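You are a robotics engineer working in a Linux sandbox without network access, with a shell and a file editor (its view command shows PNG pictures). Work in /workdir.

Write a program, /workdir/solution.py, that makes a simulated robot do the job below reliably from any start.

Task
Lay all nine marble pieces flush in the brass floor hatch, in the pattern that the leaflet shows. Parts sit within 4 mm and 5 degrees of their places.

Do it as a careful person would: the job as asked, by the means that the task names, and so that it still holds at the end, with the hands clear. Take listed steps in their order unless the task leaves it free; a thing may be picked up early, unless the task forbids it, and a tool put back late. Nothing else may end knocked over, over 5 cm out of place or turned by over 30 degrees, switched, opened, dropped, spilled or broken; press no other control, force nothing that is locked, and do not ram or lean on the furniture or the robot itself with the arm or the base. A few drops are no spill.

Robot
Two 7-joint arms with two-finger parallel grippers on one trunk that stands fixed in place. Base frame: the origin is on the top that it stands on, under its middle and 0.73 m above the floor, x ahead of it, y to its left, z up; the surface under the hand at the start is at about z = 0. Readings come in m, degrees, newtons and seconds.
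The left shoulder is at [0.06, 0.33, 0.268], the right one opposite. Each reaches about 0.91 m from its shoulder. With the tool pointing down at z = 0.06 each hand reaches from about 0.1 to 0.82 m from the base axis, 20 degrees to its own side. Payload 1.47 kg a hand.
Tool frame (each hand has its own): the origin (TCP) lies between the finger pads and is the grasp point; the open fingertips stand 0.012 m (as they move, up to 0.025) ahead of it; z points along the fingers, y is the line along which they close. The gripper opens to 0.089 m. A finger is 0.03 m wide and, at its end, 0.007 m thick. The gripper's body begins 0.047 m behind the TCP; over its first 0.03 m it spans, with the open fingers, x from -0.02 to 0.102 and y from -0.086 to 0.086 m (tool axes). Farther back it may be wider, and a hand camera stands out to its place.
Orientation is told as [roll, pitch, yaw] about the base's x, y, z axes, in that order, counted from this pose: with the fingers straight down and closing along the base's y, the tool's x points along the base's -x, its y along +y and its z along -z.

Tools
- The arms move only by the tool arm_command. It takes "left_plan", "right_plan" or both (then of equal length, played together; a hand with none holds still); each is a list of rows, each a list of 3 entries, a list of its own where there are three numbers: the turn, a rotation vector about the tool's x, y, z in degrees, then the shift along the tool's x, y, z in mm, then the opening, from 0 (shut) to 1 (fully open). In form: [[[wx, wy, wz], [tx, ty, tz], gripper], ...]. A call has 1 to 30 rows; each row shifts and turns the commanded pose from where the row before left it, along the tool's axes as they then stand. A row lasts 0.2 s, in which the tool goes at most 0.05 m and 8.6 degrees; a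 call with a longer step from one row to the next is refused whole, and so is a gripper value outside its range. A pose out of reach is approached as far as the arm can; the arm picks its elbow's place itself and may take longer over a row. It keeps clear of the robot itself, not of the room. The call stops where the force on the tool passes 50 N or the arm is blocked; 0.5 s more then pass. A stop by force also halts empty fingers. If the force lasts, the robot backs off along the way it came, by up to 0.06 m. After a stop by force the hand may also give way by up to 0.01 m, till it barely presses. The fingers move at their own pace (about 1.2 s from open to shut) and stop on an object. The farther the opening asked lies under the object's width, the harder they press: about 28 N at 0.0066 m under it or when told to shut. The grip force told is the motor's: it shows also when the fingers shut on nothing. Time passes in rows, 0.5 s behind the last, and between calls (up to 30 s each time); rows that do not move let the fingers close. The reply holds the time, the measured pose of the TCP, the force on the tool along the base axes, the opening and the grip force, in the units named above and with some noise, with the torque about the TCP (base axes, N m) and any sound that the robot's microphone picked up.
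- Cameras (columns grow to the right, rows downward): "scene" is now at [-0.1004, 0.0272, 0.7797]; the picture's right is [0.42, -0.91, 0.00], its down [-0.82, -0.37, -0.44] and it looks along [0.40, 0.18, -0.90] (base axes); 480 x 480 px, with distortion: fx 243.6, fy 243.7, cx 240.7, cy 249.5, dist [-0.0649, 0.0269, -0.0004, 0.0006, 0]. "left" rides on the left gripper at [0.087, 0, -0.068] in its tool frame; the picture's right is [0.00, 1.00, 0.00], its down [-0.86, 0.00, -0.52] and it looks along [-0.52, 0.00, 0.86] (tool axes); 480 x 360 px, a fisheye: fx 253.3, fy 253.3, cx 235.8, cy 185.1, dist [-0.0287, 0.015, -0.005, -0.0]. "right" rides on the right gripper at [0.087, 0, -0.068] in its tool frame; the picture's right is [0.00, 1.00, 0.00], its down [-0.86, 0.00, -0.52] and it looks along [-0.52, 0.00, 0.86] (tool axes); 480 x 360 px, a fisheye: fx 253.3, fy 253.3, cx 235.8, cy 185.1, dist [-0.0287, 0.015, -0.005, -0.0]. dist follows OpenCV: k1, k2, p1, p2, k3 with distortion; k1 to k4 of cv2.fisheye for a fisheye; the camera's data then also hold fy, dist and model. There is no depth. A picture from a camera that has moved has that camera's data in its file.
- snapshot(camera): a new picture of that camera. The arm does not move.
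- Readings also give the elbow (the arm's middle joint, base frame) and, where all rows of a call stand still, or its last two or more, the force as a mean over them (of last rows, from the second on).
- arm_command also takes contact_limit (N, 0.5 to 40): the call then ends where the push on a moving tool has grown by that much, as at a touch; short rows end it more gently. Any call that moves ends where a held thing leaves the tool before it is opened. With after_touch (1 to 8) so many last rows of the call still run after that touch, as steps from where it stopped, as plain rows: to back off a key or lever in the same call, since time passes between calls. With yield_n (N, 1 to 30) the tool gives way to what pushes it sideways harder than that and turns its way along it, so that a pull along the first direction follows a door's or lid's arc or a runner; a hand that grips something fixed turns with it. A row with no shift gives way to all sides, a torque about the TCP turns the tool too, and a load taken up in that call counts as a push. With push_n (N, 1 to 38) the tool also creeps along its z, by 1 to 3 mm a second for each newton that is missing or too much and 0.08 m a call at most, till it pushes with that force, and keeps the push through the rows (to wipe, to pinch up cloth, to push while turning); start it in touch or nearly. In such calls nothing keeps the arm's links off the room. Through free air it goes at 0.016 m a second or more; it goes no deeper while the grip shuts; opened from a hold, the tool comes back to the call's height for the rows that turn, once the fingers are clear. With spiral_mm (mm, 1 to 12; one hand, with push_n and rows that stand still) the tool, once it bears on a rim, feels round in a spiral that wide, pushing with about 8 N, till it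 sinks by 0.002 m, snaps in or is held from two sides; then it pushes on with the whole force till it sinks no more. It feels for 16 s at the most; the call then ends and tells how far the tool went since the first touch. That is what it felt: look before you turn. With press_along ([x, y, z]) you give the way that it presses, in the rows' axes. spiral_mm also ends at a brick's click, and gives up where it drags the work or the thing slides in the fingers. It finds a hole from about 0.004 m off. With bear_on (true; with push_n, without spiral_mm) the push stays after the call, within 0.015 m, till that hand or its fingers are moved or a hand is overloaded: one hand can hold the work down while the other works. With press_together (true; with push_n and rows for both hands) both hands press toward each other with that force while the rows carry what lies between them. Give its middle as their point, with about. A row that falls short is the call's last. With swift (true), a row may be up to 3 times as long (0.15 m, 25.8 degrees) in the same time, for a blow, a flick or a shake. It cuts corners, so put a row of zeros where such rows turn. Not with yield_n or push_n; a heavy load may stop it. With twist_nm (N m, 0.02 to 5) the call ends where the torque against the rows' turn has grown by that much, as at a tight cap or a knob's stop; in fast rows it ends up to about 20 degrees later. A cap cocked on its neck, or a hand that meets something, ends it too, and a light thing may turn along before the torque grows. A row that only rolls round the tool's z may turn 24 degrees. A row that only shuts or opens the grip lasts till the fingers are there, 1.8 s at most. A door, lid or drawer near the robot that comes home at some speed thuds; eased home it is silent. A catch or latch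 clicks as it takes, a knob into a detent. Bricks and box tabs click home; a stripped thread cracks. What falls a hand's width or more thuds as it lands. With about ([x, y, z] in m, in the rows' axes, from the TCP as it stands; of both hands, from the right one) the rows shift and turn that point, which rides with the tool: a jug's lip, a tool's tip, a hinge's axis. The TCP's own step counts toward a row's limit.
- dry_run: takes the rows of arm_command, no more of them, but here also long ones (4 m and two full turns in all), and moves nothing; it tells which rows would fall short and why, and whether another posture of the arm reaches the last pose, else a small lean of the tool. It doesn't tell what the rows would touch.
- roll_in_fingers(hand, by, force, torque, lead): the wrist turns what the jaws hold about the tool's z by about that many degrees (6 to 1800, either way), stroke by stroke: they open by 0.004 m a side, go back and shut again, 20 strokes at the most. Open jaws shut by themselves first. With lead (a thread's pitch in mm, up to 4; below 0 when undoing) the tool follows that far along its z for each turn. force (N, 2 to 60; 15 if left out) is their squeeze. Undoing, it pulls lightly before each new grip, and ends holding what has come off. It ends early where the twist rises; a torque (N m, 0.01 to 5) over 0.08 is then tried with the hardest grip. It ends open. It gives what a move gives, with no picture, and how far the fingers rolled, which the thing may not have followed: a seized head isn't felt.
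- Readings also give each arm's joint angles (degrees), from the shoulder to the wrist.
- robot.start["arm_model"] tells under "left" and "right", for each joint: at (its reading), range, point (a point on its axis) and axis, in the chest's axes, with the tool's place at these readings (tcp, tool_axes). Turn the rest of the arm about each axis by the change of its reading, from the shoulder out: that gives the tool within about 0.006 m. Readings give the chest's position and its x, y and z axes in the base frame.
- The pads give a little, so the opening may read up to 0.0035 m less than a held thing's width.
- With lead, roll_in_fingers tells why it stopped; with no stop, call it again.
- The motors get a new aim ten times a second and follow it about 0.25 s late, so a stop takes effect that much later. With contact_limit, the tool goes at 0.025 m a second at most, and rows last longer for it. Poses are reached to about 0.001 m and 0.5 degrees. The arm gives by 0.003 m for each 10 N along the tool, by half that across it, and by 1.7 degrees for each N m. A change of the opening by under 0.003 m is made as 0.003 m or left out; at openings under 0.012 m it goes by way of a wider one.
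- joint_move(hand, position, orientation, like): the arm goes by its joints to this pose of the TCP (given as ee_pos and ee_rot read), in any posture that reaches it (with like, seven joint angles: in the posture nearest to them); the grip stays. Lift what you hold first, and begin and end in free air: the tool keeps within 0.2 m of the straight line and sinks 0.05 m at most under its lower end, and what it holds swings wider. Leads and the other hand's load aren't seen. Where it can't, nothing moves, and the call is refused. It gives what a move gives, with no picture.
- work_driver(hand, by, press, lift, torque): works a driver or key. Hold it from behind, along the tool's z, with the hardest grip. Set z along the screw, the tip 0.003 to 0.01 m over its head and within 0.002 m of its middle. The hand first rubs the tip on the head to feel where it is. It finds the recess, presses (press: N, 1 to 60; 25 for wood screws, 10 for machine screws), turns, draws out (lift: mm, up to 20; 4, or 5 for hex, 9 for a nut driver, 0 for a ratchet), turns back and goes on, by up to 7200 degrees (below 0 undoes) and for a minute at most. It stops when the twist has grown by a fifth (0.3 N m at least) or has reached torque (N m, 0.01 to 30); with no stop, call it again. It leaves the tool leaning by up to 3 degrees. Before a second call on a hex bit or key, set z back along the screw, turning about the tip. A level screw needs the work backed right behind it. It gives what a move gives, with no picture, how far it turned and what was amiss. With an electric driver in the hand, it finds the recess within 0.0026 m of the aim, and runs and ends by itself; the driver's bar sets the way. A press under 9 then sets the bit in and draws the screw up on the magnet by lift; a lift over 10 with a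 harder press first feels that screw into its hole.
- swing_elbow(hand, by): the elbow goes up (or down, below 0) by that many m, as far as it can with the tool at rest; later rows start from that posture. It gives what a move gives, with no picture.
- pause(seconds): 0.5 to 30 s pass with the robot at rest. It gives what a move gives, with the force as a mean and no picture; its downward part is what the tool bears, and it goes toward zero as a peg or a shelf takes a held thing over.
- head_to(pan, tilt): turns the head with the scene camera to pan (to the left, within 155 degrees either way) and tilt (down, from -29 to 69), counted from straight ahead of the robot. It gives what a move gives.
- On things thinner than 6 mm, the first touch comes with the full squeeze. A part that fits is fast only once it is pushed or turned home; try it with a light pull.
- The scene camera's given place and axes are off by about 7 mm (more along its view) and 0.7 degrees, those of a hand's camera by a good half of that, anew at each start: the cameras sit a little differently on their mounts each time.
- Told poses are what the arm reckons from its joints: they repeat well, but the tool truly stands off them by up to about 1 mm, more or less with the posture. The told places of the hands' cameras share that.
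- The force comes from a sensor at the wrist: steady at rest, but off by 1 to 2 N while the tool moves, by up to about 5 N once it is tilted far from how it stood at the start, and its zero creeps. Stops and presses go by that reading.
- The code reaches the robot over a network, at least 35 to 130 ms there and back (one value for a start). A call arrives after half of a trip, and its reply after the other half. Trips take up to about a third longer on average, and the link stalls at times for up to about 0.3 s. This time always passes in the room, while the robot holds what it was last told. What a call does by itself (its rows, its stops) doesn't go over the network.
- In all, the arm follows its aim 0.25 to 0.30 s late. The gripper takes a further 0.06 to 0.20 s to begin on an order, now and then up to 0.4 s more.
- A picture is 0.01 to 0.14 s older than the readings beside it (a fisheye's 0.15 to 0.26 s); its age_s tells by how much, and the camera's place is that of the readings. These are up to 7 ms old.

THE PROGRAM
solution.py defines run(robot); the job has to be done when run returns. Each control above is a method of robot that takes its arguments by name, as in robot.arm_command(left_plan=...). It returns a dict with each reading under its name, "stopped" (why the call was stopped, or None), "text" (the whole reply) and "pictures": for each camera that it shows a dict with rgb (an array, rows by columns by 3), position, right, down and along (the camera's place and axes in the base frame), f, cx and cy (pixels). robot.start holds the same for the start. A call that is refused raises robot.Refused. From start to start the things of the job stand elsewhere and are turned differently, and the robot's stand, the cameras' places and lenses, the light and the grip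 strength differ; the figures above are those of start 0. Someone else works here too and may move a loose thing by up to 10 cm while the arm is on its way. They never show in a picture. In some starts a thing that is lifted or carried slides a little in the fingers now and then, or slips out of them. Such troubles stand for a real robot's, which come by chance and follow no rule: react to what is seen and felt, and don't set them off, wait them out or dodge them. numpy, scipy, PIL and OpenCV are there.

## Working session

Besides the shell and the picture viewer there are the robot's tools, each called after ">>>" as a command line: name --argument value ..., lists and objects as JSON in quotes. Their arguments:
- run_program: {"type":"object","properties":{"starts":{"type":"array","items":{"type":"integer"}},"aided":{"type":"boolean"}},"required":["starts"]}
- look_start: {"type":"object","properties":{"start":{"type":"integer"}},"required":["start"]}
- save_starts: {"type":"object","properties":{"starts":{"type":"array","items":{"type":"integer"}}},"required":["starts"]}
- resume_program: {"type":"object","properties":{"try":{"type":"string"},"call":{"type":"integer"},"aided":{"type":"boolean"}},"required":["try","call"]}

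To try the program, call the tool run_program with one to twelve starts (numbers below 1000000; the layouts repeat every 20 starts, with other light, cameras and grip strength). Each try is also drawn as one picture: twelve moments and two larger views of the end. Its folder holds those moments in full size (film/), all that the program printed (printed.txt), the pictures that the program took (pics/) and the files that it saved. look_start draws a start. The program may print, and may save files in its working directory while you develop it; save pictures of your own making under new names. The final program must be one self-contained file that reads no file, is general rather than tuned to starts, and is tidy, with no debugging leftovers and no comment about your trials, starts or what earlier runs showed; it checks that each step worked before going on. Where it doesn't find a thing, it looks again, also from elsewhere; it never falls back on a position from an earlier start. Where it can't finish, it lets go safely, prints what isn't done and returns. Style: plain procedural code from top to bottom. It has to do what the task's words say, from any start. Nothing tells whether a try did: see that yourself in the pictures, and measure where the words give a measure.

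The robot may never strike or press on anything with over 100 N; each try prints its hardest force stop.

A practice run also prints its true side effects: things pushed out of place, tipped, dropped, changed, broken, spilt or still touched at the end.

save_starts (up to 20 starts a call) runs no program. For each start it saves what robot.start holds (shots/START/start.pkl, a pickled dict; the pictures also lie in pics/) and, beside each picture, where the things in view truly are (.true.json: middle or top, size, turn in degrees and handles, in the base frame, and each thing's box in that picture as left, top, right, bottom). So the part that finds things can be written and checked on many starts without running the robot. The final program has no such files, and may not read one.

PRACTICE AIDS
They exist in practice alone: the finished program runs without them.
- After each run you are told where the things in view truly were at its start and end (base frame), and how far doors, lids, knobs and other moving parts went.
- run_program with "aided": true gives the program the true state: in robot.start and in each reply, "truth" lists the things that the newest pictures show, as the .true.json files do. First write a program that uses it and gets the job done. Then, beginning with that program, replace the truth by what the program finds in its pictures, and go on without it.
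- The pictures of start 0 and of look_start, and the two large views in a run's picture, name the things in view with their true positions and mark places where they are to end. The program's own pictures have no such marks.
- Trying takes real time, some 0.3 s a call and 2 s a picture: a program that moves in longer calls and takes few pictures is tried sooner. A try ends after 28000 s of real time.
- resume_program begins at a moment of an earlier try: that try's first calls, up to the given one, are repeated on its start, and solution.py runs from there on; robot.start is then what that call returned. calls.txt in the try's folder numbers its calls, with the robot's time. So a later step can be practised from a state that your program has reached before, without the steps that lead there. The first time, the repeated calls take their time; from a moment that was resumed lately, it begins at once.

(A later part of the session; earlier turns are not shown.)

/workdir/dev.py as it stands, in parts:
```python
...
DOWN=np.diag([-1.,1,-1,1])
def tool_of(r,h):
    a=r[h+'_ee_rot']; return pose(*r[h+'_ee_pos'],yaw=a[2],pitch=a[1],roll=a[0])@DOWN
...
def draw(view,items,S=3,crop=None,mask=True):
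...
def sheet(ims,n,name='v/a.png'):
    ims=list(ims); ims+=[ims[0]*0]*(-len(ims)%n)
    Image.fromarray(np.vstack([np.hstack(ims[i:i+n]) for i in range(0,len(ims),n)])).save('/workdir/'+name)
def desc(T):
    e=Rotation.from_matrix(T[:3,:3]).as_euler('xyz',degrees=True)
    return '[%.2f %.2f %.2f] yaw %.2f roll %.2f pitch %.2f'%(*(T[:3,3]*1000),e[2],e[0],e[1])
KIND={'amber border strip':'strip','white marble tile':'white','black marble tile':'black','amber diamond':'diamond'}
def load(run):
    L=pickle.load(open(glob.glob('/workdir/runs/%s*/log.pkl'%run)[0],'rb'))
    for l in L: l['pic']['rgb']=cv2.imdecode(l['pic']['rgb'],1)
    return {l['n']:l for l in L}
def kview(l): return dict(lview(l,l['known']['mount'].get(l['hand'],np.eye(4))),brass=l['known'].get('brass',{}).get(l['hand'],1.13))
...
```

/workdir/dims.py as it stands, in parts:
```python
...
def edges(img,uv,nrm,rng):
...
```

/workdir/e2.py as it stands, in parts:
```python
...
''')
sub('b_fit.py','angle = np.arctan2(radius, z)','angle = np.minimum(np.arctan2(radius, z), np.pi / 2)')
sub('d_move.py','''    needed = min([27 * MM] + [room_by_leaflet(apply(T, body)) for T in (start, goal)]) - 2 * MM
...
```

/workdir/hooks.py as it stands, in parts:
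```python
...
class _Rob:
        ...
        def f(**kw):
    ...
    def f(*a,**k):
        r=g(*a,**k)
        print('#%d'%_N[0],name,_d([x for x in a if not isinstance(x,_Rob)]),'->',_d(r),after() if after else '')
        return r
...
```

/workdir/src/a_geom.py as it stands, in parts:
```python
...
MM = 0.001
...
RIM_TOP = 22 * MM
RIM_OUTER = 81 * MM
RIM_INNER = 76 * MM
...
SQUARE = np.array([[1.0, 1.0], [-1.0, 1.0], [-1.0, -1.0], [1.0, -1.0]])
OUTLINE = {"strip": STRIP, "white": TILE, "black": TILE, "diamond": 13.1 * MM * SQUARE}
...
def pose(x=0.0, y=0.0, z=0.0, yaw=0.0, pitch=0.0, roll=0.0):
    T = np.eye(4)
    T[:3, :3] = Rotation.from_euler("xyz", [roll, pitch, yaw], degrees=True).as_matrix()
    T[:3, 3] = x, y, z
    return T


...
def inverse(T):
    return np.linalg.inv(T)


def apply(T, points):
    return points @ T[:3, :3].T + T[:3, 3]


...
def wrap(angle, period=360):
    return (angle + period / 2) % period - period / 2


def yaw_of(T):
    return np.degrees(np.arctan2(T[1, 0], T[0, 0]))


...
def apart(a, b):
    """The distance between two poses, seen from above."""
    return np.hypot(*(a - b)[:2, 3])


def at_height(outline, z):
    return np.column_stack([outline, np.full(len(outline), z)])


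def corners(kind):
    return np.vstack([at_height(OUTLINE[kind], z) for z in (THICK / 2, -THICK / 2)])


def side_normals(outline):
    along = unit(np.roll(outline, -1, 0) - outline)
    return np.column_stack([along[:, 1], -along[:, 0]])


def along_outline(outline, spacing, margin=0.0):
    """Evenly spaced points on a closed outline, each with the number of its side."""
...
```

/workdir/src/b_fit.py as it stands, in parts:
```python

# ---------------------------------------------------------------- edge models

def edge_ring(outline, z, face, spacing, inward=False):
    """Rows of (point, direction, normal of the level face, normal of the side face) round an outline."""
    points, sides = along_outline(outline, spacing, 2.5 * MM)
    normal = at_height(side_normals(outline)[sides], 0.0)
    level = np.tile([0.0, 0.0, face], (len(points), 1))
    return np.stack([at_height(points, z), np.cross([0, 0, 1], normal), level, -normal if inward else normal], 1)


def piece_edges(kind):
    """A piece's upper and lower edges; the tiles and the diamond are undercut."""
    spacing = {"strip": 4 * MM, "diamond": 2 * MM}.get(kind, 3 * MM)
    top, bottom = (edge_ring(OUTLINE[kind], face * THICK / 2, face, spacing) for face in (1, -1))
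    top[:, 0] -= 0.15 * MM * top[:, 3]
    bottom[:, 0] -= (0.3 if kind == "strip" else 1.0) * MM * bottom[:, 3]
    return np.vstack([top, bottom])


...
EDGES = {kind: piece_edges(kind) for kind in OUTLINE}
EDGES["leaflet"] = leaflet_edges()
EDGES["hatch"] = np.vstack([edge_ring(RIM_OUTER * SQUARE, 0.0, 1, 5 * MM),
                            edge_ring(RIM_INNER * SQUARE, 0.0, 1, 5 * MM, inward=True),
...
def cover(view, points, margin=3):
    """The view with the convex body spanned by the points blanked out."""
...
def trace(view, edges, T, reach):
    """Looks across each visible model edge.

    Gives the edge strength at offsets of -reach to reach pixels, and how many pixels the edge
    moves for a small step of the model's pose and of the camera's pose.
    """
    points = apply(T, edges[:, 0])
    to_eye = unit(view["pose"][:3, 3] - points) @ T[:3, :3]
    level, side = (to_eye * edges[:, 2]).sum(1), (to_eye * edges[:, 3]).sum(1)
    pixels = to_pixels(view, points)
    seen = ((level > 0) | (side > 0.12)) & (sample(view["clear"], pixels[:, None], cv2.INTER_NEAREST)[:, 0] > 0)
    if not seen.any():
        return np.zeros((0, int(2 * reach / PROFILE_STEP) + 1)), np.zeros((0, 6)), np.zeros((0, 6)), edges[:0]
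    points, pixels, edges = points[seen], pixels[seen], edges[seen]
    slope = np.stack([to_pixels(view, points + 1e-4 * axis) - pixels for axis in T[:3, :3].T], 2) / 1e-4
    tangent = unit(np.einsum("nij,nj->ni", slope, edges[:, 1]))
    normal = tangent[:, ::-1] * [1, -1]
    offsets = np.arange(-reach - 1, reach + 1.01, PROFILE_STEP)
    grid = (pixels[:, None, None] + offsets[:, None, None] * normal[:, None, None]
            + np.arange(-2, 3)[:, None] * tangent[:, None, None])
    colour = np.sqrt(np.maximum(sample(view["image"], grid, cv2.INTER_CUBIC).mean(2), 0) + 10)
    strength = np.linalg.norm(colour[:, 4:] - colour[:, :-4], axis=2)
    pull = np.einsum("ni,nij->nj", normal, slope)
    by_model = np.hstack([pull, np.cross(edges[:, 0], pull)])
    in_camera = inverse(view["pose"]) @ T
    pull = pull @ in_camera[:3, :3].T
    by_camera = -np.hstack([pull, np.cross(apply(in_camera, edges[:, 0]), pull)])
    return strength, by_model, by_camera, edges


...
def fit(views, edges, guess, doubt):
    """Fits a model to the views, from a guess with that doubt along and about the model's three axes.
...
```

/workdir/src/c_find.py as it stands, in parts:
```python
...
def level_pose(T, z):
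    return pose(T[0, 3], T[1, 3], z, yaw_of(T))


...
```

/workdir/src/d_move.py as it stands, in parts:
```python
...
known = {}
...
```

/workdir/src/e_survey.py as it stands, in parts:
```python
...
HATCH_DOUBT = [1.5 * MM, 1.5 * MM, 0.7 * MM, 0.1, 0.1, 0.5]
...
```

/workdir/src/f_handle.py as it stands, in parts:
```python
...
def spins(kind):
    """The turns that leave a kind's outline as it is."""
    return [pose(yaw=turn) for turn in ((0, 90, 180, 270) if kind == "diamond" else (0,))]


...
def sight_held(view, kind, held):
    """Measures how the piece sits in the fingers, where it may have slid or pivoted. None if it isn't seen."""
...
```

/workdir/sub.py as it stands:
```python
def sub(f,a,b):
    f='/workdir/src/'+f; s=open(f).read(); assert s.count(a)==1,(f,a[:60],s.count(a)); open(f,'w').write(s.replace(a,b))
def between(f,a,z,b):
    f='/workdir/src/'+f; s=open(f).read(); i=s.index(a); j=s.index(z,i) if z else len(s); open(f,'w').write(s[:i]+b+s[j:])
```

View /workdir/v/a.png

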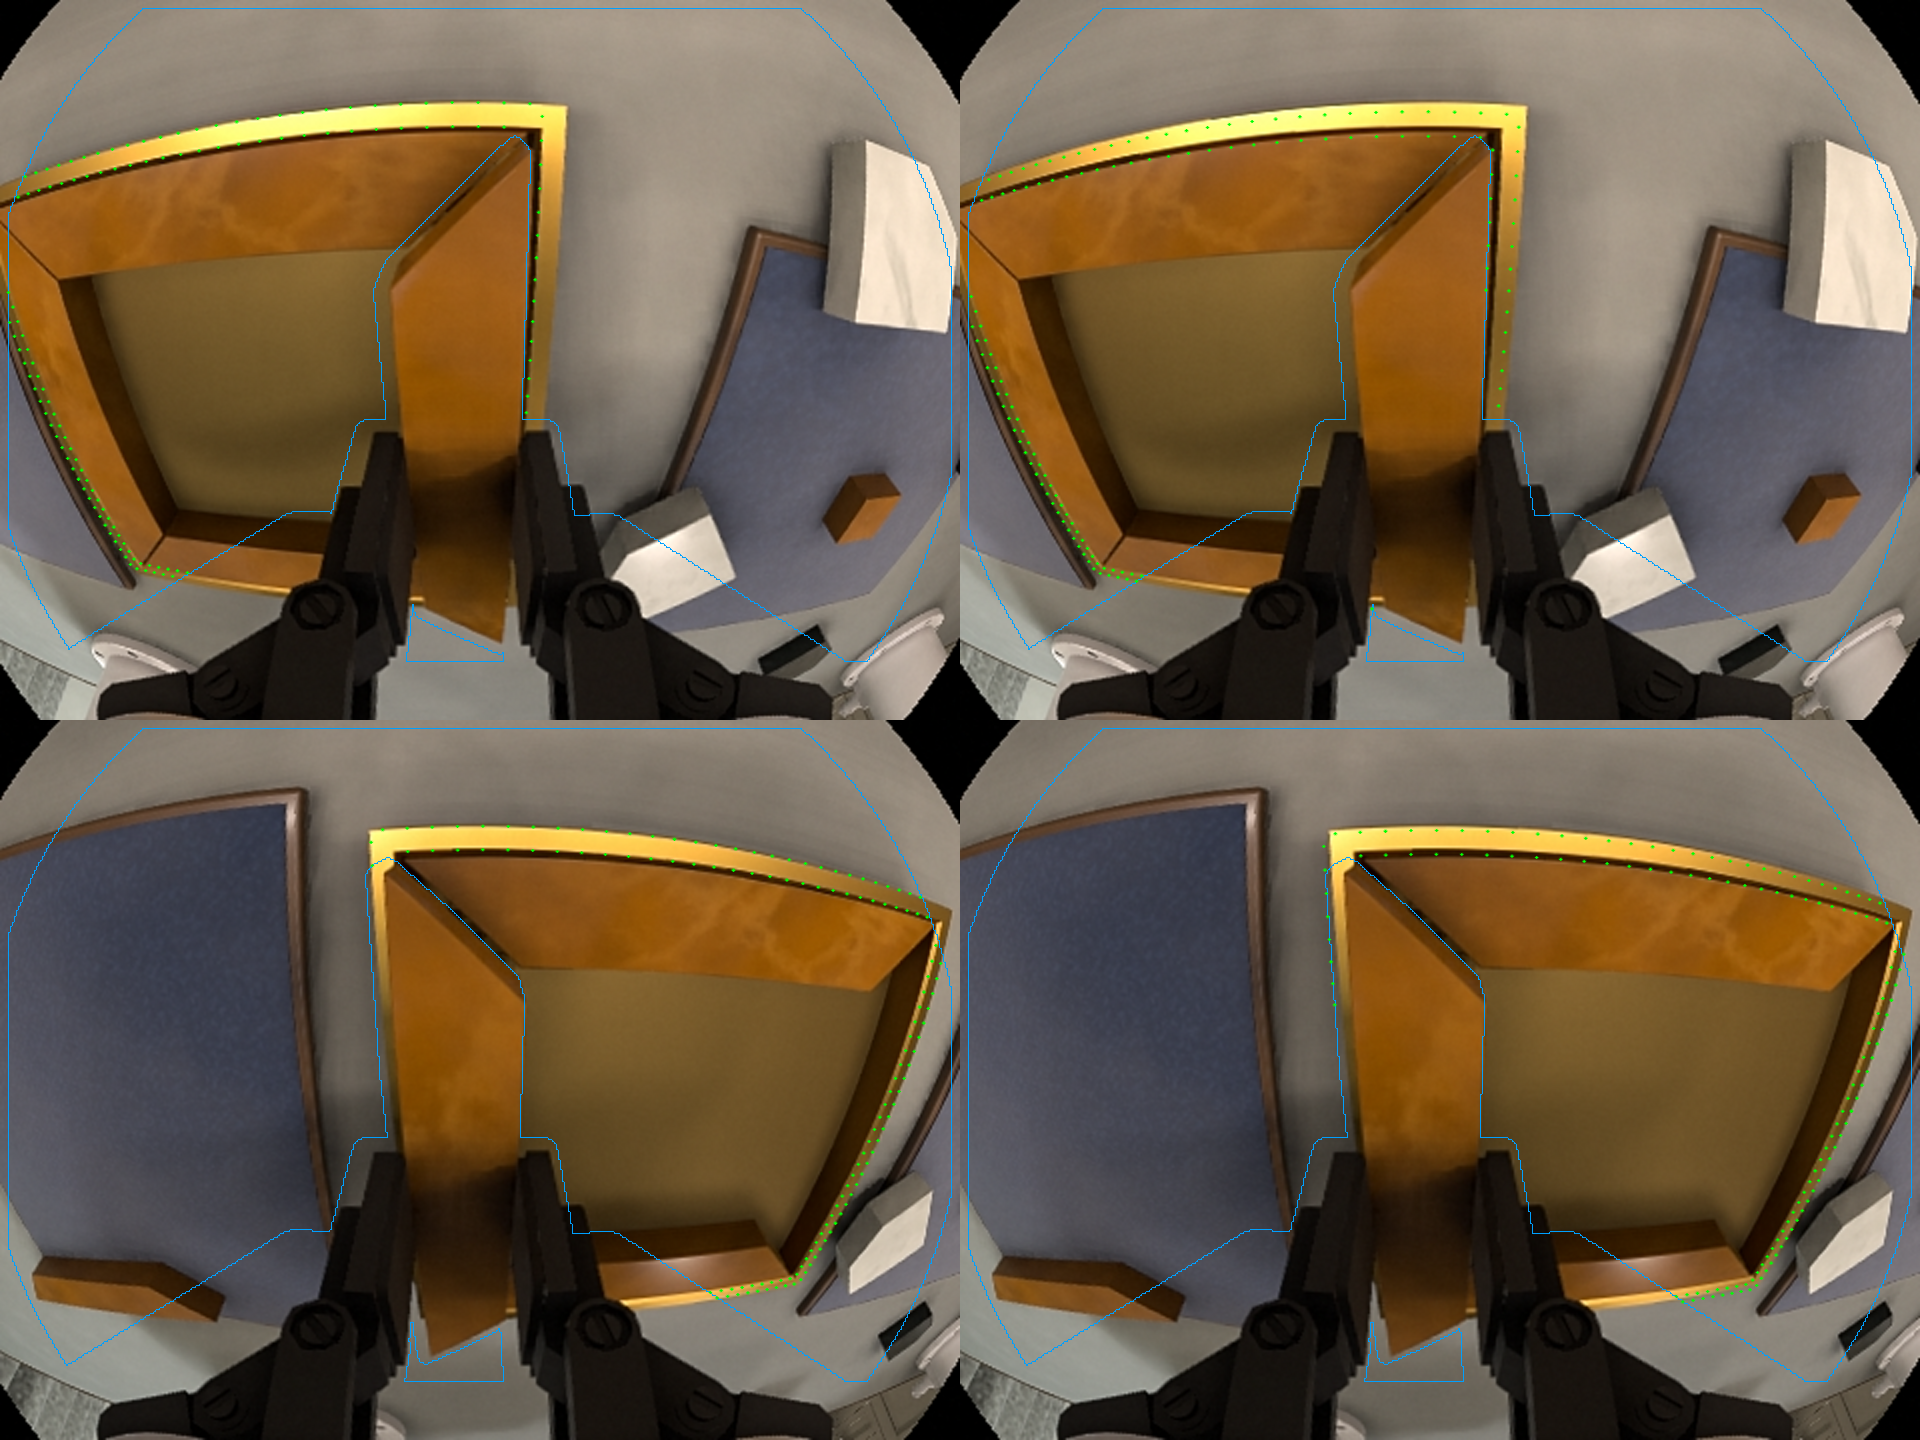

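```bash
cd /workdir; cat > t25.py <<'EOF'
from dev import *
import os
from multiprocessing import Pool
def job(run):
    out=[]; L=load(run); H=None; cal=None
    for n,l in L.items():
        for t in l.get('truth') or []:
            if t['name']=='floor hatch': H=pose(t['centre'][0],t['centre'][1],RIM_TOP,wrap(t['yaw'],90))
        if l['tag']!='calibrate' and l['hand']!='scene' and cal is None and not np.allclose(l['known']['mount']['left'],np.eye(4)): cal=l['known']['hatch']
        if l['tag']!='align': continue
        tool=tool_of(l['r'],l['hand'])
        P=[(KIND[t['name']],pose(*t['centre'],t['yaw'])) for t in l['truth'] if t['name'] in KIND and t['centre'][2]>0.025 and np.hypot(*(t['centre'][:2]-tool[:2,3]))<0.05]
        if not P: continue
        l2={k:l[k] for k in('hand','pic','r','known')}; l2['pic']=dict(l['pic'],rgb=cv2.imencode('.png',l['pic']['rgb'])[1])
        out.append(dict(run=run,n=n,l=l2,kind=P[0][0],piece=P[0][1],H=H,cal=cal))
    return out
runs=[r for r in sorted(os.listdir('runs')) if r[:3]>='017' and os.path.exists('runs/%s/log.pkl'%r)]
with Pool(2) as p: D=sum(p.map(job,runs),[])
pickle.dump(D,open('hat.pkl','wb')); print(len(D),len(runs))
EOF
python3 t25.py; cat > t26.py <<'EOF'
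from dev import *
import sys
from multiprocessing import Pool
D=pickle.load(open('hat.pkl','rb'))
exec(open(sys.argv[1]).read())
def job(run):
    out=[]; prev=None
    for d in D:
        if d['run']!=run: continue
        l=d['l']; l=dict(l,pic=dict(l['pic'],rgb=cv2.imdecode(l['pic']['rgb'],1))); v=kview(l)
        v=cover(v,apply(d['piece'],corners(d['kind'])))
        if prev is None: known['hatch']=d['cal']; known['anchor']=d['cal']
        ok=variant(v); prev=1
        T=known['hatch']; H=pose(*d['H'][:3,3],yaw_of(d['cal']) if abs(yaw_of(d['cal'])-yaw_of(d['H']))<0.7 else yaw_of(d['H']))
        p=apply(inverse(H),d['piece'][:3,3]); e=(apply(T,p)-apply(H,p))*1000
        out.append((run,d['n'],d['kind'],e[0],e[1],(T[2,3]-RIM_TOP)*1000,yaw_of(T)-yaw_of(H),ok))
    return out
with Pool(2) as p: R=p.map(job,sorted({d['run'] for d in D}))
A=sum(R,[])
for k in OUTLINE:
    E=np.array([r[3:7] for r in A if r[2]==k]); e=np.hypot(E[:,0],E[:,1])
    print(k,len(E),'rms',np.sqrt((E**2).mean(0)).round(2),'meanz %.2f'%E[:,2].mean(),'p50 %.2f p90 %.2f max %.2f >1.5: %d >2: %d'%(np.median(e),np.percentile(e,90),e.max(),(e>1.5).sum(),(e>2).sum()),'fail',sum(not r[7] for r in A if r[2]==k))
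if len(sys.argv)>2:
    for r in A:
        if np.hypot(r[3],r[4])>float(sys.argv[2]): print(r[:3],np.round(r[3:7],1))
EOF
echo 'variant=follow_hatch' > va.py; time python3 t26.py va.py 1.9
```

```text
494 26
strip 230 rms [0.91 0.9  0.59 0.28] meanz 0.19 p50 1.11 p90 1.91 max 2.64 >1.5: 61 >2: 18 fail 0
white 105 rms [0.83 0.74 0.33 0.28] meanz 0.14 p50 0.95 p90 1.67 max 2.03 >1.5: 19 >2: 1 fail 0
black 105 rms [0.66 0.81 0.4  0.38] meanz 0.13 p50 0.88 p90 1.48 max 2.38 >1.5: 10 >2: 2 fail 0
diamond 54 rms [0.48 0.83 0.44 0.45] meanz 0.12 p50 0.92 p90 1.37 max 1.73 >1.5: 2 >2: 0 fail 0
('018_start25', 143, 'strip') [-2.  -0.9  0.5  0.1]
('018_start38', 187, 'strip') [-1.7 -0.8  0.5 -0. ]
('018_start38', 189, 'strip') [-1.9 -1.   0.4 -0.1]
('018_start38', 221, 'white') [-1.1 -1.7  0.3 -0.1]
('019_start20', 133, 'strip') [-0.3  2.3 -0.4  0.8]
('019_start41', 364, 'black') [ 0.7 -2.3  0.2 -0.6]
('019_start41', 366, 'black') [ 0.2 -2.3  0.3 -0.6]
('019_start41', 396, 'black') [ 0.4 -1.9  0.2 -0.6]
('019_start41', 398, 'black') [ 0.6 -1.8  0.6 -0.6]
('019_start43', 73, 'strip') [ 1.9 -0.4 -1.   0. ]
('019_start43', 135, 'strip') [ 1.2 -1.8 -1.5  0.1]
('019_start43', 169, 'strip') [ 1.7 -1.5  1.3 -0. ]
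('019_start43', 178, 'strip') [ 1.8 -1.4  1.4 -0.1]
('019_start43', 188, 'strip') [ 1.5 -1.3  1.1 -0.1]
('019_start43', 226, 'strip') [ 2.  -1.2  1.3 -0.1]
('019_start43', 236, 'strip') [ 1.5 -1.4  1.2 -0.1]
('019_start43', 244, 'strip') [ 1.4 -1.3  1.3 -0.1]
('019_start43', 266, 'strip') [ 2.  -1.3  1.2 -0. ]
('019_start43', 318, 'strip') [ 1.4 -1.8  0.9 -0.2]
('019_start43', 334, 'strip') [ 1.  -1.6  1.  -0.1]
('019_start43', 342, 'strip') [ 1.2 -1.5  0.9 -0.1]
('019_start43', 344, 'strip') [ 1.4 -1.6  1.  -0.1]
('019_start43', 478, 'white') [ 1.6 -1.1  0.   0.1]
('019_start48', 100, 'strip') [ 2.2 -0.2  0.9  0. ]
('019_start48', 102, 'strip') [ 2.1 -0.1  1.1  0. ]
('019_start49', 186, 'strip') [1.5 1.7 0.5 0.9]
('019_start53', 71, 'strip') [-0.8  2.4 -0.   0. ]
('019_start53', 73, 'strip') [-1.1  2.1  0.2  0.1]
('019_start53', 133, 'strip') [-0.7  1.8 -0.   0.3]
('019_start53', 167, 'strip') [-1.3  2.3  0.3  0.1]
('019_start53', 169, 'strip') [-1.3  1.5  0.7  0.1]
('019_start53', 200, 'white') [-1.   1.7 -0.   0.1]
real	0m32.367s
user	1m3.038s
sys	0m1.077s
```

```bash
cd /workdir; cat > t27.py <<'EOF'
from dev import *
from multiprocessing import Pool
D=pickle.load(open('hat.pkl','rb'))
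def job(d):
    l=d['l']; l=dict(l,pic=dict(l['pic'],rgb=cv2.imdecode(l['pic']['rgb'],1))); v=kview(l)
    g=inverse(v['tool'])@d['piece']
    if d['kind']=='diamond': g=min((g@S for S in spins('diamond')),key=lambda G:abs(wrap(yaw_of(DOWN@G))))
    e=Rotation.from_matrix((DOWN@g)[:3,:3]).as_euler('xyz',degrees=True)
    G=DOWN@pose(yaw=90*round(e[2]/90)); G[:3,3]=g[0,3],0,min(g[2,3],0.025)
    h=sight_held(v,d['kind'],G)
    return dict(d,est=None if h is None else v['tool']@h)
with Pool(2) as p: D=p.map(job,D)
pickle.dump([d for d in D if d['est'] is not None],open('hat2.pkl','wb')); print(sum(d['est'] is None for d in D))
EOF
python3 t27.py; cat > t26.py <<'EOF'
from dev import *
import sys
from multiprocessing import Pool
D=pickle.load(open('hat2.pkl','rb'))
exec(open(sys.argv[1]).read())
def job(i):
    d=D[i]; out=[]; rng=np.random.default_rng(i)
    l=d['l']; l=dict(l,pic=dict(l['pic'],rgb=cv2.imdecode(l['pic']['rgb'],1))); v=kview(l)
    v=cover(v,apply(d['est'],corners(d['kind'])))
    for k in range(3):
        known['hatch']=d['cal']@pose(*rng.normal(size=2)*1.2*MM*(k>0),0,rng.normal()*0.3*(k>0))
        ok=variant(v)
        T=known['hatch']; H=pose(*d['H'][:3,3],yaw_of(d['cal']) if abs(yaw_of(d['cal'])-yaw_of(d['H']))<0.7 else yaw_of(d['H']))
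        e=(apply(inverse(H),d['piece'][:3,3])-apply(inverse(T),d['est'][:3,3]))*1000
        out.append((d['run'],d['n'],d['kind']+('H' if d['piece'][2,3]>0.04 else 'L'),e[0],e[1],(T[2,3]-RIM_TOP)*1000,yaw_of(T)-yaw_of(H),ok,k))
    return out
with Pool(2) as p: R=p.map(job,[i for i,d in enumerate(D) if d['run']!='019_start43' or d['n']<190 or d['n']>390])
A=sum(R,[])
for k in sorted({r[2] for r in A}):
    E=np.array([r[3:7] for r in A if r[2]==k]); e=np.hypot(E[:,0],E[:,1])
    print('%-9s'%k,len(E),'rms',np.sqrt((E**2).mean(0)).round(2),'meanz %.2f'%E[:,2].mean(),'p50 %.2f p90 %.2f max %.2f >1.5: %d >2: %d'%(np.median(e),np.percentile(e,90),e.max(),(e>1.5).sum(),(e>2).sum()),'fail',sum(not r[7] for r in A if r[2]==k))
if len(sys.argv)>2:
    for r in A:
        if np.hypot(r[3],r[4])>float(sys.argv[2]): print(r[:3],r[8],np.round(r[3:7],1))
EOF
time python3 t26.py va.py 2.5
cat > vb.py <<'EOF'
import os
RAD=float(os.environ.get('RAD',0.1)); ZD=float(os.environ.get('ZD',0.7))
FINE=np.vstack([edge_ring(RIM_OUTER * SQUARE, 0.0, 1, 3 * MM), edge_ring(RIM_INNER * SQUARE, 0.0, 1, 3 * MM, inward=True), edge_ring(RIM_OUTER * SQUARE, -RIM_TOP, -1, 6 * MM)])
def variant(view):
    H=known['hatch']
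    mid=(view['pose'][:2,3]+view['tool'][:2,3])/2
    near=np.linalg.norm(apply(H,FINE[:,0])[:,:2]-mid,axis=1)<RAD
    T,s=fit([view],FINE[near],H,[1.5*MM,1.5*MM,ZD*MM,0.1,0.1,0.5])
    known['hatch']=level_pose(T,T[2,3]); return s>0.6
EOF
for r in 0.1 0.125; do echo RAD $r; RAD=$r python3 t26.py vb.py; done
```

```text
0
blackH    156 rms [1.16 0.61 0.4  0.38] meanz 0.15 p50 0.67 p90 1.48 max 5.70 >1.5: 12 >2: 7 fail 0
blackL    159 rms [0.82 0.67 0.36 0.37] meanz 0.14 p50 0.59 p90 1.42 max 4.76 >1.5: 9 >2: 4 fail 0
diamondH  78 rms [0.55 1.07 0.43 0.44] meanz 0.14 p50 0.68 p90 1.51 max 5.70 >1.5: 8 >2: 2 fail 0
diamondL  84 rms [0.46 0.49 0.39 0.42] meanz 0.07 p50 0.53 p90 0.91 max 1.62 >1.5: 3 >2: 0 fail 0
stripH    315 rms [0.71 0.71 0.46 0.29] meanz 0.09 p50 0.67 p90 1.13 max 4.97 >1.5: 9 >2: 7 fail 0
stripL    330 rms [0.7  0.61 0.55 0.27] meanz 0.06 p50 0.69 p90 1.07 max 4.73 >1.5: 12 >2: 7 fail 0
whiteH    156 rms [0.5  0.57 0.34 0.27] meanz 0.14 p50 0.59 p90 1.22 max 1.60 >1.5: 3 >2: 0 fail 0
whiteL    159 rms [0.54 0.72 0.29 0.28] meanz 0.10 p50 0.67 p90 1.32 max 4.75 >1.5: 4 >2: 1 fail 0
('017_start10', 331, 'blackH') 1 [-3.8  0.2 -0.1  0.3]
('017_start17', 170, 'stripH') 1 [-4.6 -0.6 -0.1  0.2]
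('017_start8', 74, 'stripH') 2 [-3.8  0.3  0.9  0.1]
('017_start9', 383, 'blackL') 2 [ 1.1 -4.6  0.   0.2]
('018_start24', 284, 'blackH') 2 [ 5.2 -0.1 -0.1  0.1]
('018_start25', 354, 'blackH') 1 [-5.7  0.3 -0.2  1.1]
('018_start25', 354, 'blackH') 2 [-5.7  0.3 -0.2  1.1]
('018_start27', 102, 'stripH') 2 [-0.3 -5.   0.6 -0.1]
('018_start31', 203, 'stripH') 1 [4.1 0.2 0.5 0. ]
('018_start31', 295, 'whiteL') 1 [0.2 4.7 0.3 0.1]
('018_start31', 408, 'diamondH') 2 [-0.   5.7  0.4 -0.2]
('018_start32', 336, 'blackH') 2 [-4.9  0.5 -0.5 -0.3]
('018_start32', 338, 'blackL') 1 [-4.5  0.2 -0.4 -0.3]
('018_start32', 338, 'blackL') 2 [-4.5  0.2 -0.4 -0.3]
('018_start35', 71, 'stripL') 1 [ 3.1 -0.7 -1.   0. ]
('019_start20', 135, 'stripL') 1 [ 4.4 -0.2  0.1  0.7]
('019_start20', 165, 'stripH') 2 [4.6 0.6 0.4 0.7]
('019_start43', 178, 'stripL') 1 [ 0.7  3.9 -1.4  0.1]
('019_start43', 188, 'stripL') 1 [ 0.5  4.7 -1.3  0.1]
('019_start47', 307, 'blackH') 2 [ 4.1  0.4 -0.1 -0.2]
('019_start47', 334, 'diamondH') 2 [ 0.8 -4.7  0.2 -0.2]
('019_start48', 192, 'stripL') 2 [2.8 0.2 0.3 0.1]
('019_start50', 438, 'blackL') 2 [-4.5  1.5  0.1 -0.1]
('019_start53', 328, 'blackH') 1 [-4.7  0.2  0.5 -0.8]
('019_start56', 75, 'stripL') 1 [ 3.9  0.5 -1.3  0. ]
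('019_start57', 162, 'stripH') 1 [-0.1 -4.8  0.8 -0. ]
('019_start57', 162, 'stripH') 2 [-0.1 -4.7  0.9 -0. ]
RAD 0.1
blackH    156 rms [1.08 0.69 0.49 0.38] meanz -0.31 p50 0.77 p90 1.45 max 5.69 >1.5: 12 >2: 6 fail 0
blackL    159 rms [0.71 0.65 0.53 0.37] meanz -0.35 p50 0.76 p90 1.49 max 4.46 >1.5: 16 >2: 1 fail 0
diamondH  78 rms [0.62 0.74 0.45 0.44] meanz -0.42 p50 0.78 p90 1.61 max 1.85 >1.5: 9 >2: 0 fail 0
diamondL  84 rms [0.54 0.55 0.63 0.43] meanz -0.59 p50 0.67 p90 1.12 max 1.96 >1.5: 3 >2: 0 fail 0
stripH    315 rms [0.54 0.48 0.28 0.3 ] meanz -0.25 p50 0.61 p90 1.01 max 3.56 >1.5: 2 >2: 1 fail 0
stripL    330 rms [0.67 0.6  0.39 0.28] meanz -0.36 p50 0.65 p90 1.12 max 5.31 >1.5: 7 >2: 4 fail 0
whiteH    156 rms [0.62 0.64 0.59 0.27] meanz -0.32 p50 0.67 p90 1.41 max 1.81 >1.5: 4 >2: 0 fail 0
whiteL    159 rms [0.69 0.64 0.63 0.28] meanz -0.41 p50 0.82 p90 1.34 max 2.03 >1.5: 6 >2: 3 fail 0
RAD 0.125
blackH    156 rms [1.15 0.6  0.44 0.38] meanz 0.14 p50 0.67 p90 1.50 max 5.71 >1.5: 16 >2: 7 fail 0
blackL    159 rms [0.83 0.67 0.39 0.38] meanz 0.10 p50 0.63 p90 1.42 max 4.78 >1.5: 13 >2: 4 fail 0
diamondH  78 rms [0.58 0.96 0.38 0.44] meanz -0.07 p50 0.76 p90 1.63 max 5.92 >1.5: 10 >2: 1 fail 0
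diamondL  84 rms [0.5  0.51 0.41 0.43] meanz -0.17 p50 0.64 p90 0.99 max 1.66 >1.5: 3 >2: 0 fail 0
stripH    315 rms [0.54 0.48 0.33 0.3 ] meanz -0.30 p50 0.61 p90 1.01 max 3.50 >1.5: 2 >2: 1 fail 0
stripL    330 rms [0.67 0.63 0.46 0.28] meanz -0.42 p50 0.66 p90 1.13 max 5.29 >1.5: 8 >2: 5 fail 0
whiteH    156 rms [0.5  0.57 0.34 0.27] meanz 0.16 p50 0.59 p90 1.21 max 1.61 >1.5: 3 >2: 0 fail 0
whiteL    159 rms [0.54 0.72 0.28 0.28] meanz 0.10 p50 0.69 p90 1.32 max 4.76 >1.5: 4 >2: 1 fail 0
real	1m14.154s
user	2m24.351s
sys	0m2.890s
```

```bash
cd /workdir; sed -i 's/rng.normal(size=2)\*1.2\*MM/rng.normal(size=2)*1.8*MM/' t26.py; cat > vc.py <<'EOF'
import os
XD=float(os.environ.get('XD',3))
def variant(view):
    H=known['hatch']
    T,s=fit([view],EDGES['hatch'],H,[XD*MM,XD*MM,0.6*MM,0.1,0.1,0.5])
    known['hatch']=level_pose(T,T[2,3]); return s>0.6
EOF
cat > vd.py <<'EOF'
def variant(view):
    H=known['hatch']
    T,s=max((fit([view],EDGES['hatch'],H@pose(x*MM,y*MM),HATCH_DOUBT) for x,y in ((0,0),(3,3),(-3,3),(3,-3),(-3,-3))),key=lambda f:f[1]-5*apart(f[0],H))
    known['hatch']=level_pose(T,T[2,3]); return s>0.6
EOF
python3 t26.py va.py; echo; XD=3 python3 t26.py vc.py 2.5; echo; time python3 t26.py vd.py 2.5
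```

```text
blackH    156 rms [1.33 0.69 0.41 0.38] meanz 0.15 p50 0.67 p90 1.50 max 5.70 >1.5: 17 >2: 11 fail 0
blackL    159 rms [1.17 1.05 0.36 0.37] meanz 0.13 p50 0.62 p90 1.55 max 5.37 >1.5: 20 >2: 13 fail 0
diamondH  78 rms [1.23 1.06 0.44 0.44] meanz 0.13 p50 0.73 p90 1.65 max 5.71 >1.5: 12 >2: 6 fail 0
diamondL  84 rms [0.73 1.13 0.39 0.42] meanz 0.06 p50 0.54 p90 0.96 max 5.98 >1.5: 7 >2: 4 fail 0
stripH    315 rms [1.02 1.09 0.49 0.3 ] meanz 0.07 p50 0.70 p90 1.46 max 5.67 >1.5: 31 >2: 28 fail 1
stripL    330 rms [1.01 1.18 0.59 0.27] meanz 0.06 p50 0.74 p90 1.54 max 5.75 >1.5: 35 >2: 29 fail 0
whiteH    156 rms [0.62 0.65 0.34 0.27] meanz 0.15 p50 0.59 p90 1.29 max 4.50 >1.5: 5 >2: 2 fail 0
whiteL    159 rms [0.72 1.28 0.33 0.28] meanz 0.09 p50 0.69 p90 1.36 max 6.50 >1.5: 13 >2: 10 fail 0

blackH    156 rms [0.56 0.61 0.4  0.38] meanz 0.14 p50 0.66 p90 1.38 max 1.84 >1.5: 4 >2: 0 fail 0
blackL    159 rms [0.65 0.56 0.35 0.37] meanz 0.13 p50 0.60 p90 1.23 max 4.57 >1.5: 4 >2: 1 fail 0
diamondH  78 rms [0.55 0.67 0.39 0.44] meanz 0.12 p50 0.68 p90 1.48 max 1.68 >1.5: 7 >2: 0 fail 0
diamondL  84 rms [0.47 0.49 0.36 0.43] meanz 0.04 p50 0.53 p90 0.92 max 1.63 >1.5: 3 >2: 0 fail 0
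stripH    315 rms [0.55 1.08 0.44 0.29] meanz 0.07 p50 0.67 p90 1.15 max 6.68 >1.5: 14 >2: 11 fail 0
stripL    330 rms [0.58 0.89 0.5  0.27] meanz 0.10 p50 0.68 p90 1.08 max 7.29 >1.5: 12 >2: 7 fail 0
whiteH    156 rms [0.5  0.57 0.33 0.27] meanz 0.14 p50 0.59 p90 1.20 max 1.60 >1.5: 3 >2: 0 fail 0
whiteL    159 rms [0.53 0.67 0.29 0.28] meanz 0.11 p50 0.67 p90 1.31 max 3.68 >1.5: 4 >2: 1 fail 0
('017_start17', 136, 'stripH') 0 [-0.4 -4.8  0.5  0.1]
('017_start17', 136, 'stripH') 1 [-0.4 -4.8  0.5  0.1]
('017_start17', 138, 'stripL') 2 [-0.7 -5.8  0.5  0.1]
('018_start27', 168, 'stripH') 0 [ 0.4  6.4 -0.2  0.1]
('018_start27', 168, 'stripH') 1 [0.4 5.9 0.2 0.1]
('018_start32', 338, 'blackL') 2 [-4.6  0.2 -0.4 -0.3]
('019_start43', 167, 'stripH') 0 [0.1 6.4 0.6 0.6]
('019_start43', 167, 'stripH') 2 [0.1 6.7 0.4 0.6]
('019_start43', 403, 'stripL') 1 [ 1.6  2.2 -0.2 -0.3]
('019_start47', 169, 'stripL') 0 [1.  4.8 0.2 0.1]
('019_start47', 169, 'stripL') 1 [1.  4.9 0.1 0.1]
('019_start47', 169, 'stripL') 2 [1.  4.8 0.2 0. ]
('019_start50', 223, 'whiteL') 2 [ 0.4 -3.7  0.2  0.2]
('019_start57', 162, 'stripH') 0 [-0.1 -4.9  0.7 -0. ]
('019_start57', 162, 'stripH') 1 [-0.2 -5.   0.7 -0. ]
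('019_start57', 162, 'stripH') 2 [-0.2 -5.   0.7 -0. ]
('019_start57', 164, 'stripL') 0 [-0.3 -4.2  0.4  0. ]
('019_start57', 164, 'stripL') 2 [-0.3 -7.3  0.2  0.1]

blackH    156 rms [0.53 0.6  0.4  0.38] meanz 0.15 p50 0.67 p90 1.17 max 1.56 >1.5: 8 >2: 0 fail 0
blackL    159 rms [0.65 0.56 0.36 0.37] meanz 0.14 p50 0.59 p90 1.24 max 4.57 >1.5: 7 >2: 1 fail 0
diamondH  78 rms [0.55 0.67 0.43 0.44] meanz 0.13 p50 0.69 p90 1.47 max 1.71 >1.5: 6 >2: 0 fail 0
diamondL  84 rms [0.46 0.49 0.4  0.43] meanz 0.05 p50 0.53 p90 0.94 max 1.64 >1.5: 3 >2: 0 fail 0
stripH    315 rms [0.65 0.75 0.56 0.29] meanz 0.03 p50 0.68 p90 1.23 max 4.81 >1.5: 17 >2: 10 fail 0
stripL    330 rms [0.73 0.91 0.61 0.27] meanz 0.03 p50 0.69 p90 1.18 max 5.52 >1.5: 17 >2: 12 fail 0
whiteH    156 rms [0.5  0.57 0.34 0.27] meanz 0.16 p50 0.60 p90 1.23 max 1.60 >1.5: 3 >2: 0 fail 0
whiteL    159 rms [0.53 0.7  0.29 0.28] meanz 0.11 p50 0.67 p90 1.33 max 4.41 >1.5: 4 >2: 1 fail 0
('017_start17', 136, 'stripH') 1 [-0.4 -4.7  0.6  0.1]
('017_start17', 138, 'stripL') 0 [-0.7 -5.3  0.7  0. ]
('017_start17', 138, 'stripL') 1 [-0.7 -5.5  0.7  0. ]
('017_start17', 138, 'stripL') 2 [-0.7 -5.1  0.9  0.1]
('017_start8', 76, 'stripL') 1 [ 4.8 -0.1 -2.5 -0. ]
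('017_start9', 89, 'stripH') 1 [ 2.9 -0.3 -1.9  0.1]
('017_start9', 89, 'stripH') 2 [ 2.8 -0.3 -1.9  0. ]
('018_start25', 111, 'stripL') 1 [-4.4  0.8 -2.5 -0. ]
('018_start31', 89, 'stripH') 1 [ 2.4  0.7 -1.2  0.1]
('018_start32', 338, 'blackL') 2 [-4.6  0.2 -0.4 -0.3]
('018_start38', 70, 'stripH') 1 [ 2.5 -0.7 -1.5  0. ]
('018_start38', 135, 'stripL') 2 [-0.2 -3.  -1.4  0. ]
('019_start43', 180, 'stripL') 2 [ 0.3  3.8 -1.3  0.1]
('019_start43', 188, 'stripL') 0 [ 0.4  4.7 -1.3  0. ]
('019_start43', 188, 'stripL') 1 [ 0.5  4.7 -1.3  0. ]
('019_start43', 188, 'stripL') 2 [ 0.5  4.7 -1.3  0. ]
('019_start48', 71, 'stripL') 1 [ 4.6 -0.5 -1.5  0. ]
('019_start50', 259, 'whiteL') 1 [-0.9  4.3  0.4 -0.1]
('019_start57', 162, 'stripH') 0 [-0.1 -4.8  0.8 -0. ]
('019_start57', 162, 'stripH') 1 [-0.1 -4.8  0.8 -0. ]
('019_start57', 162, 'stripH') 2 [-0.1 -4.7  0.9 -0. ]
('019_start57', 164, 'stripL') 2 [-0.3 -4.1  0.5  0. ]
real	6m20.841s
user	12m15.625s
sys	0m10.878s
```

```bash
cd /workdir; cp -r src src_bak19; cat > e3.py <<'EOF'
from sub import *
between('b_fit.py','def edge_ring(','def piece_edges','''def edge_ring(outline, z, face, spacing, inward=False, tint=(0, 0, 0)):
    """Rows of (point, direction, normal of the level face, normal of the side face, tint) round an outline.

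    The tint is a mix of red, green and blue that has to fall off across the edge, away from the body.
    """
    points, sides = along_outline(outline, spacing, 2.5 * MM)
    normal = at_height(side_normals(outline)[sides], 0.0)
    rows = at_height(points, z), np.cross([0, 0, 1], normal), [0, 0, face], -normal if inward else normal, tint
    return np.stack(np.broadcast_arrays(*rows), 1)


''')
between('b_fit.py','EDGES["hatch"]','\n\n# ------','''BRASS_TINT = (0, 2, -1)
EDGES["hatch"] = np.vstack([edge_ring(RIM_OUTER * SQUARE, 0.0, 1, 5 * MM, tint=BRASS_TINT),
                            edge_ring(RIM_INNER * SQUARE, 0.0, 1, 5 * MM, inward=True, tint=BRASS_TINT),
                            edge_ring(RIM_OUTER * SQUARE, -RIM_TOP, -1, 10 * MM)])
''')
sub('b_fit.py','''    normal = tangent[:, ::-1] * [1, -1]
''','''    normal = tangent[:, ::-1] * [1, -1]
    normal[np.einsum("ni,nij,nj->n", normal, slope, edges[:, 3]) < 0] *= -1
''')
sub('b_fit.py','''    strength = np.linalg.norm(colour[:, 4:] - colour[:, :-4], axis=2)
''','''    change = colour[:, 4:] - colour[:, :-4]
    strength = np.linalg.norm(change, axis=2) * (np.einsum("nki,ni->nk", change, edges[:, 4]) <= 0)
''')
EOF
python3 e3.py; sed -n '/^EDGES = /,/^# ---/p' src/b_fit.py; sed -i 's/out.append((d\[.run.\]/out.append((d["run"]/' t26.py; time XD=3 python3 t26.py vc.py 2.2
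```

```text
EDGES = {kind: piece_edges(kind) for kind in OUTLINE}
EDGES["leaflet"] = leaflet_edges()
BRASS_TINT = (0, 2, -1)
EDGES["hatch"] = np.vstack([edge_ring(RIM_OUTER * SQUARE, 0.0, 1, 5 * MM, tint=BRASS_TINT),
                            edge_ring(RIM_INNER * SQUARE, 0.0, 1, 5 * MM, inward=True, tint=BRASS_TINT),
                            edge_ring(RIM_OUTER * SQUARE, -RIM_TOP, -1, 10 * MM)])


# ---------------------------------------------------------------- pictures
blackH    156 rms [0.52 0.65 0.4  0.38] meanz 0.05 p50 0.67 p90 1.33 max 1.54 >1.5: 5 >2: 0 fail 0
blackL    159 rms [0.54 0.63 0.41 0.38] meanz -0.01 p50 0.63 p90 1.26 max 1.77 >1.5: 6 >2: 0 fail 0
diamondH  78 rms [0.6  0.72 0.55 0.43] meanz -0.34 p50 0.77 p90 1.61 max 1.69 >1.5: 11 >2: 0 fail 0
diamondL  84 rms [0.52 0.53 0.63 0.42] meanz -0.51 p50 0.64 p90 1.01 max 1.84 >1.5: 3 >2: 0 fail 0
stripH    315 rms [0.55 0.9  0.84 0.3 ] meanz -0.59 p50 0.71 p90 1.32 max 10.49 >1.5: 22 >2: 8 fail 0
stripL    330 rms [0.6  1.01 0.92 0.28] meanz -0.69 p50 0.68 p90 1.16 max 7.87 >1.5: 8 >2: 5 fail 0
whiteH    156 rms [0.51 0.58 0.39 0.28] meanz 0.07 p50 0.61 p90 1.22 max 1.61 >1.5: 3 >2: 0 fail 0
whiteL    159 rms [0.55 0.63 0.36 0.29] meanz -0.02 p50 0.71 p90 1.29 max 1.85 >1.5: 6 >2: 0 fail 0
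('018_start27', 168, 'stripH') 0 [ 0.4 10.5 -0.3  0.1]
('018_start27', 170, 'stripL') 0 [ 0.5  7.4 -0.4  0.1]
('018_start27', 170, 'stripL') 1 [ 0.5  7.  -0.3  0.1]
('018_start27', 170, 'stripL') 2 [ 0.5  7.7 -0.4  0.1]
('018_start34', 219, 'stripL') 2 [ 0.8  7.8 -0.2 -0. ]
('018_start35', 184, 'stripL') 2 [-0.4  5.4 -0.6 -0. ]
('019_start42', 200, 'stripH') 2 [-0.5 -2.5 -1.   0.1]
real	1m19.876s
user	2m34.800s
sys	0m1.543s
```

```bash
cd /workdir; cat > t21.py <<'EOF'
from dev import *
D=pickle.load(open('hat2.pkl','rb'))
ims=[]
for d in D:
    if (d['run'],d['n']) in [('018_start27',168),('018_start27',170),('018_start35',184)]:
        l=d['l']; l=dict(l,pic=dict(l['pic'],rgb=cv2.imdecode(l['pic']['rgb'],1))); v=kview(l)
        v=cover(v,apply(d['est'],corners(d['kind'])))
        for xd in (3,1):
            T,s=fit([v],EDGES['hatch'],d['cal'],[xd*MM,xd*MM,0.6*MM,0.1,0.1,0.5]); print(desc(T),s,desc(d['H']))
            ims.append(draw(v,[(EDGES['hatch'],T)],2))
sheet(ims,2)
EOF
python3 t21.py
```

```text
[298.89 173.58 21.67] yaw -0.11 roll -0.00 pitch 0.02 0.7496738690259147 [300.00 165.00 22.00] yaw 0.00 roll 0.00 pitch 0.00
[298.86 163.96 21.89] yaw -0.09 roll 0.01 pitch 0.01 0.7596550664964498 [300.00 165.00 22.00] yaw 0.00 roll 0.00 pitch 0.00
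[298.74 170.82 21.61] yaw -0.12 roll -0.01 pitch 0.02 0.8065712110235456 [300.00 165.00 22.00] yaw 0.00 roll 0.00 pitch 0.00
[298.76 163.88 21.38] yaw -0.14 roll -0.00 pitch -0.00 0.7688635787663993 [300.00 165.00 22.00] yaw 0.00 roll 0.00 pitch 0.00
[300.06 214.61 20.76] yaw -0.05 roll -0.03 pitch 0.02 0.7929216902291174 [300.00 215.00 22.00] yaw 0.00 roll 0.00 pitch 0.00
[300.06 214.61 20.75] yaw -0.05 roll -0.03 pitch 0.02 0.7930065970475015 [300.00 215.00 22.00] yaw 0.00 roll 0.00 pitch 0.00
```

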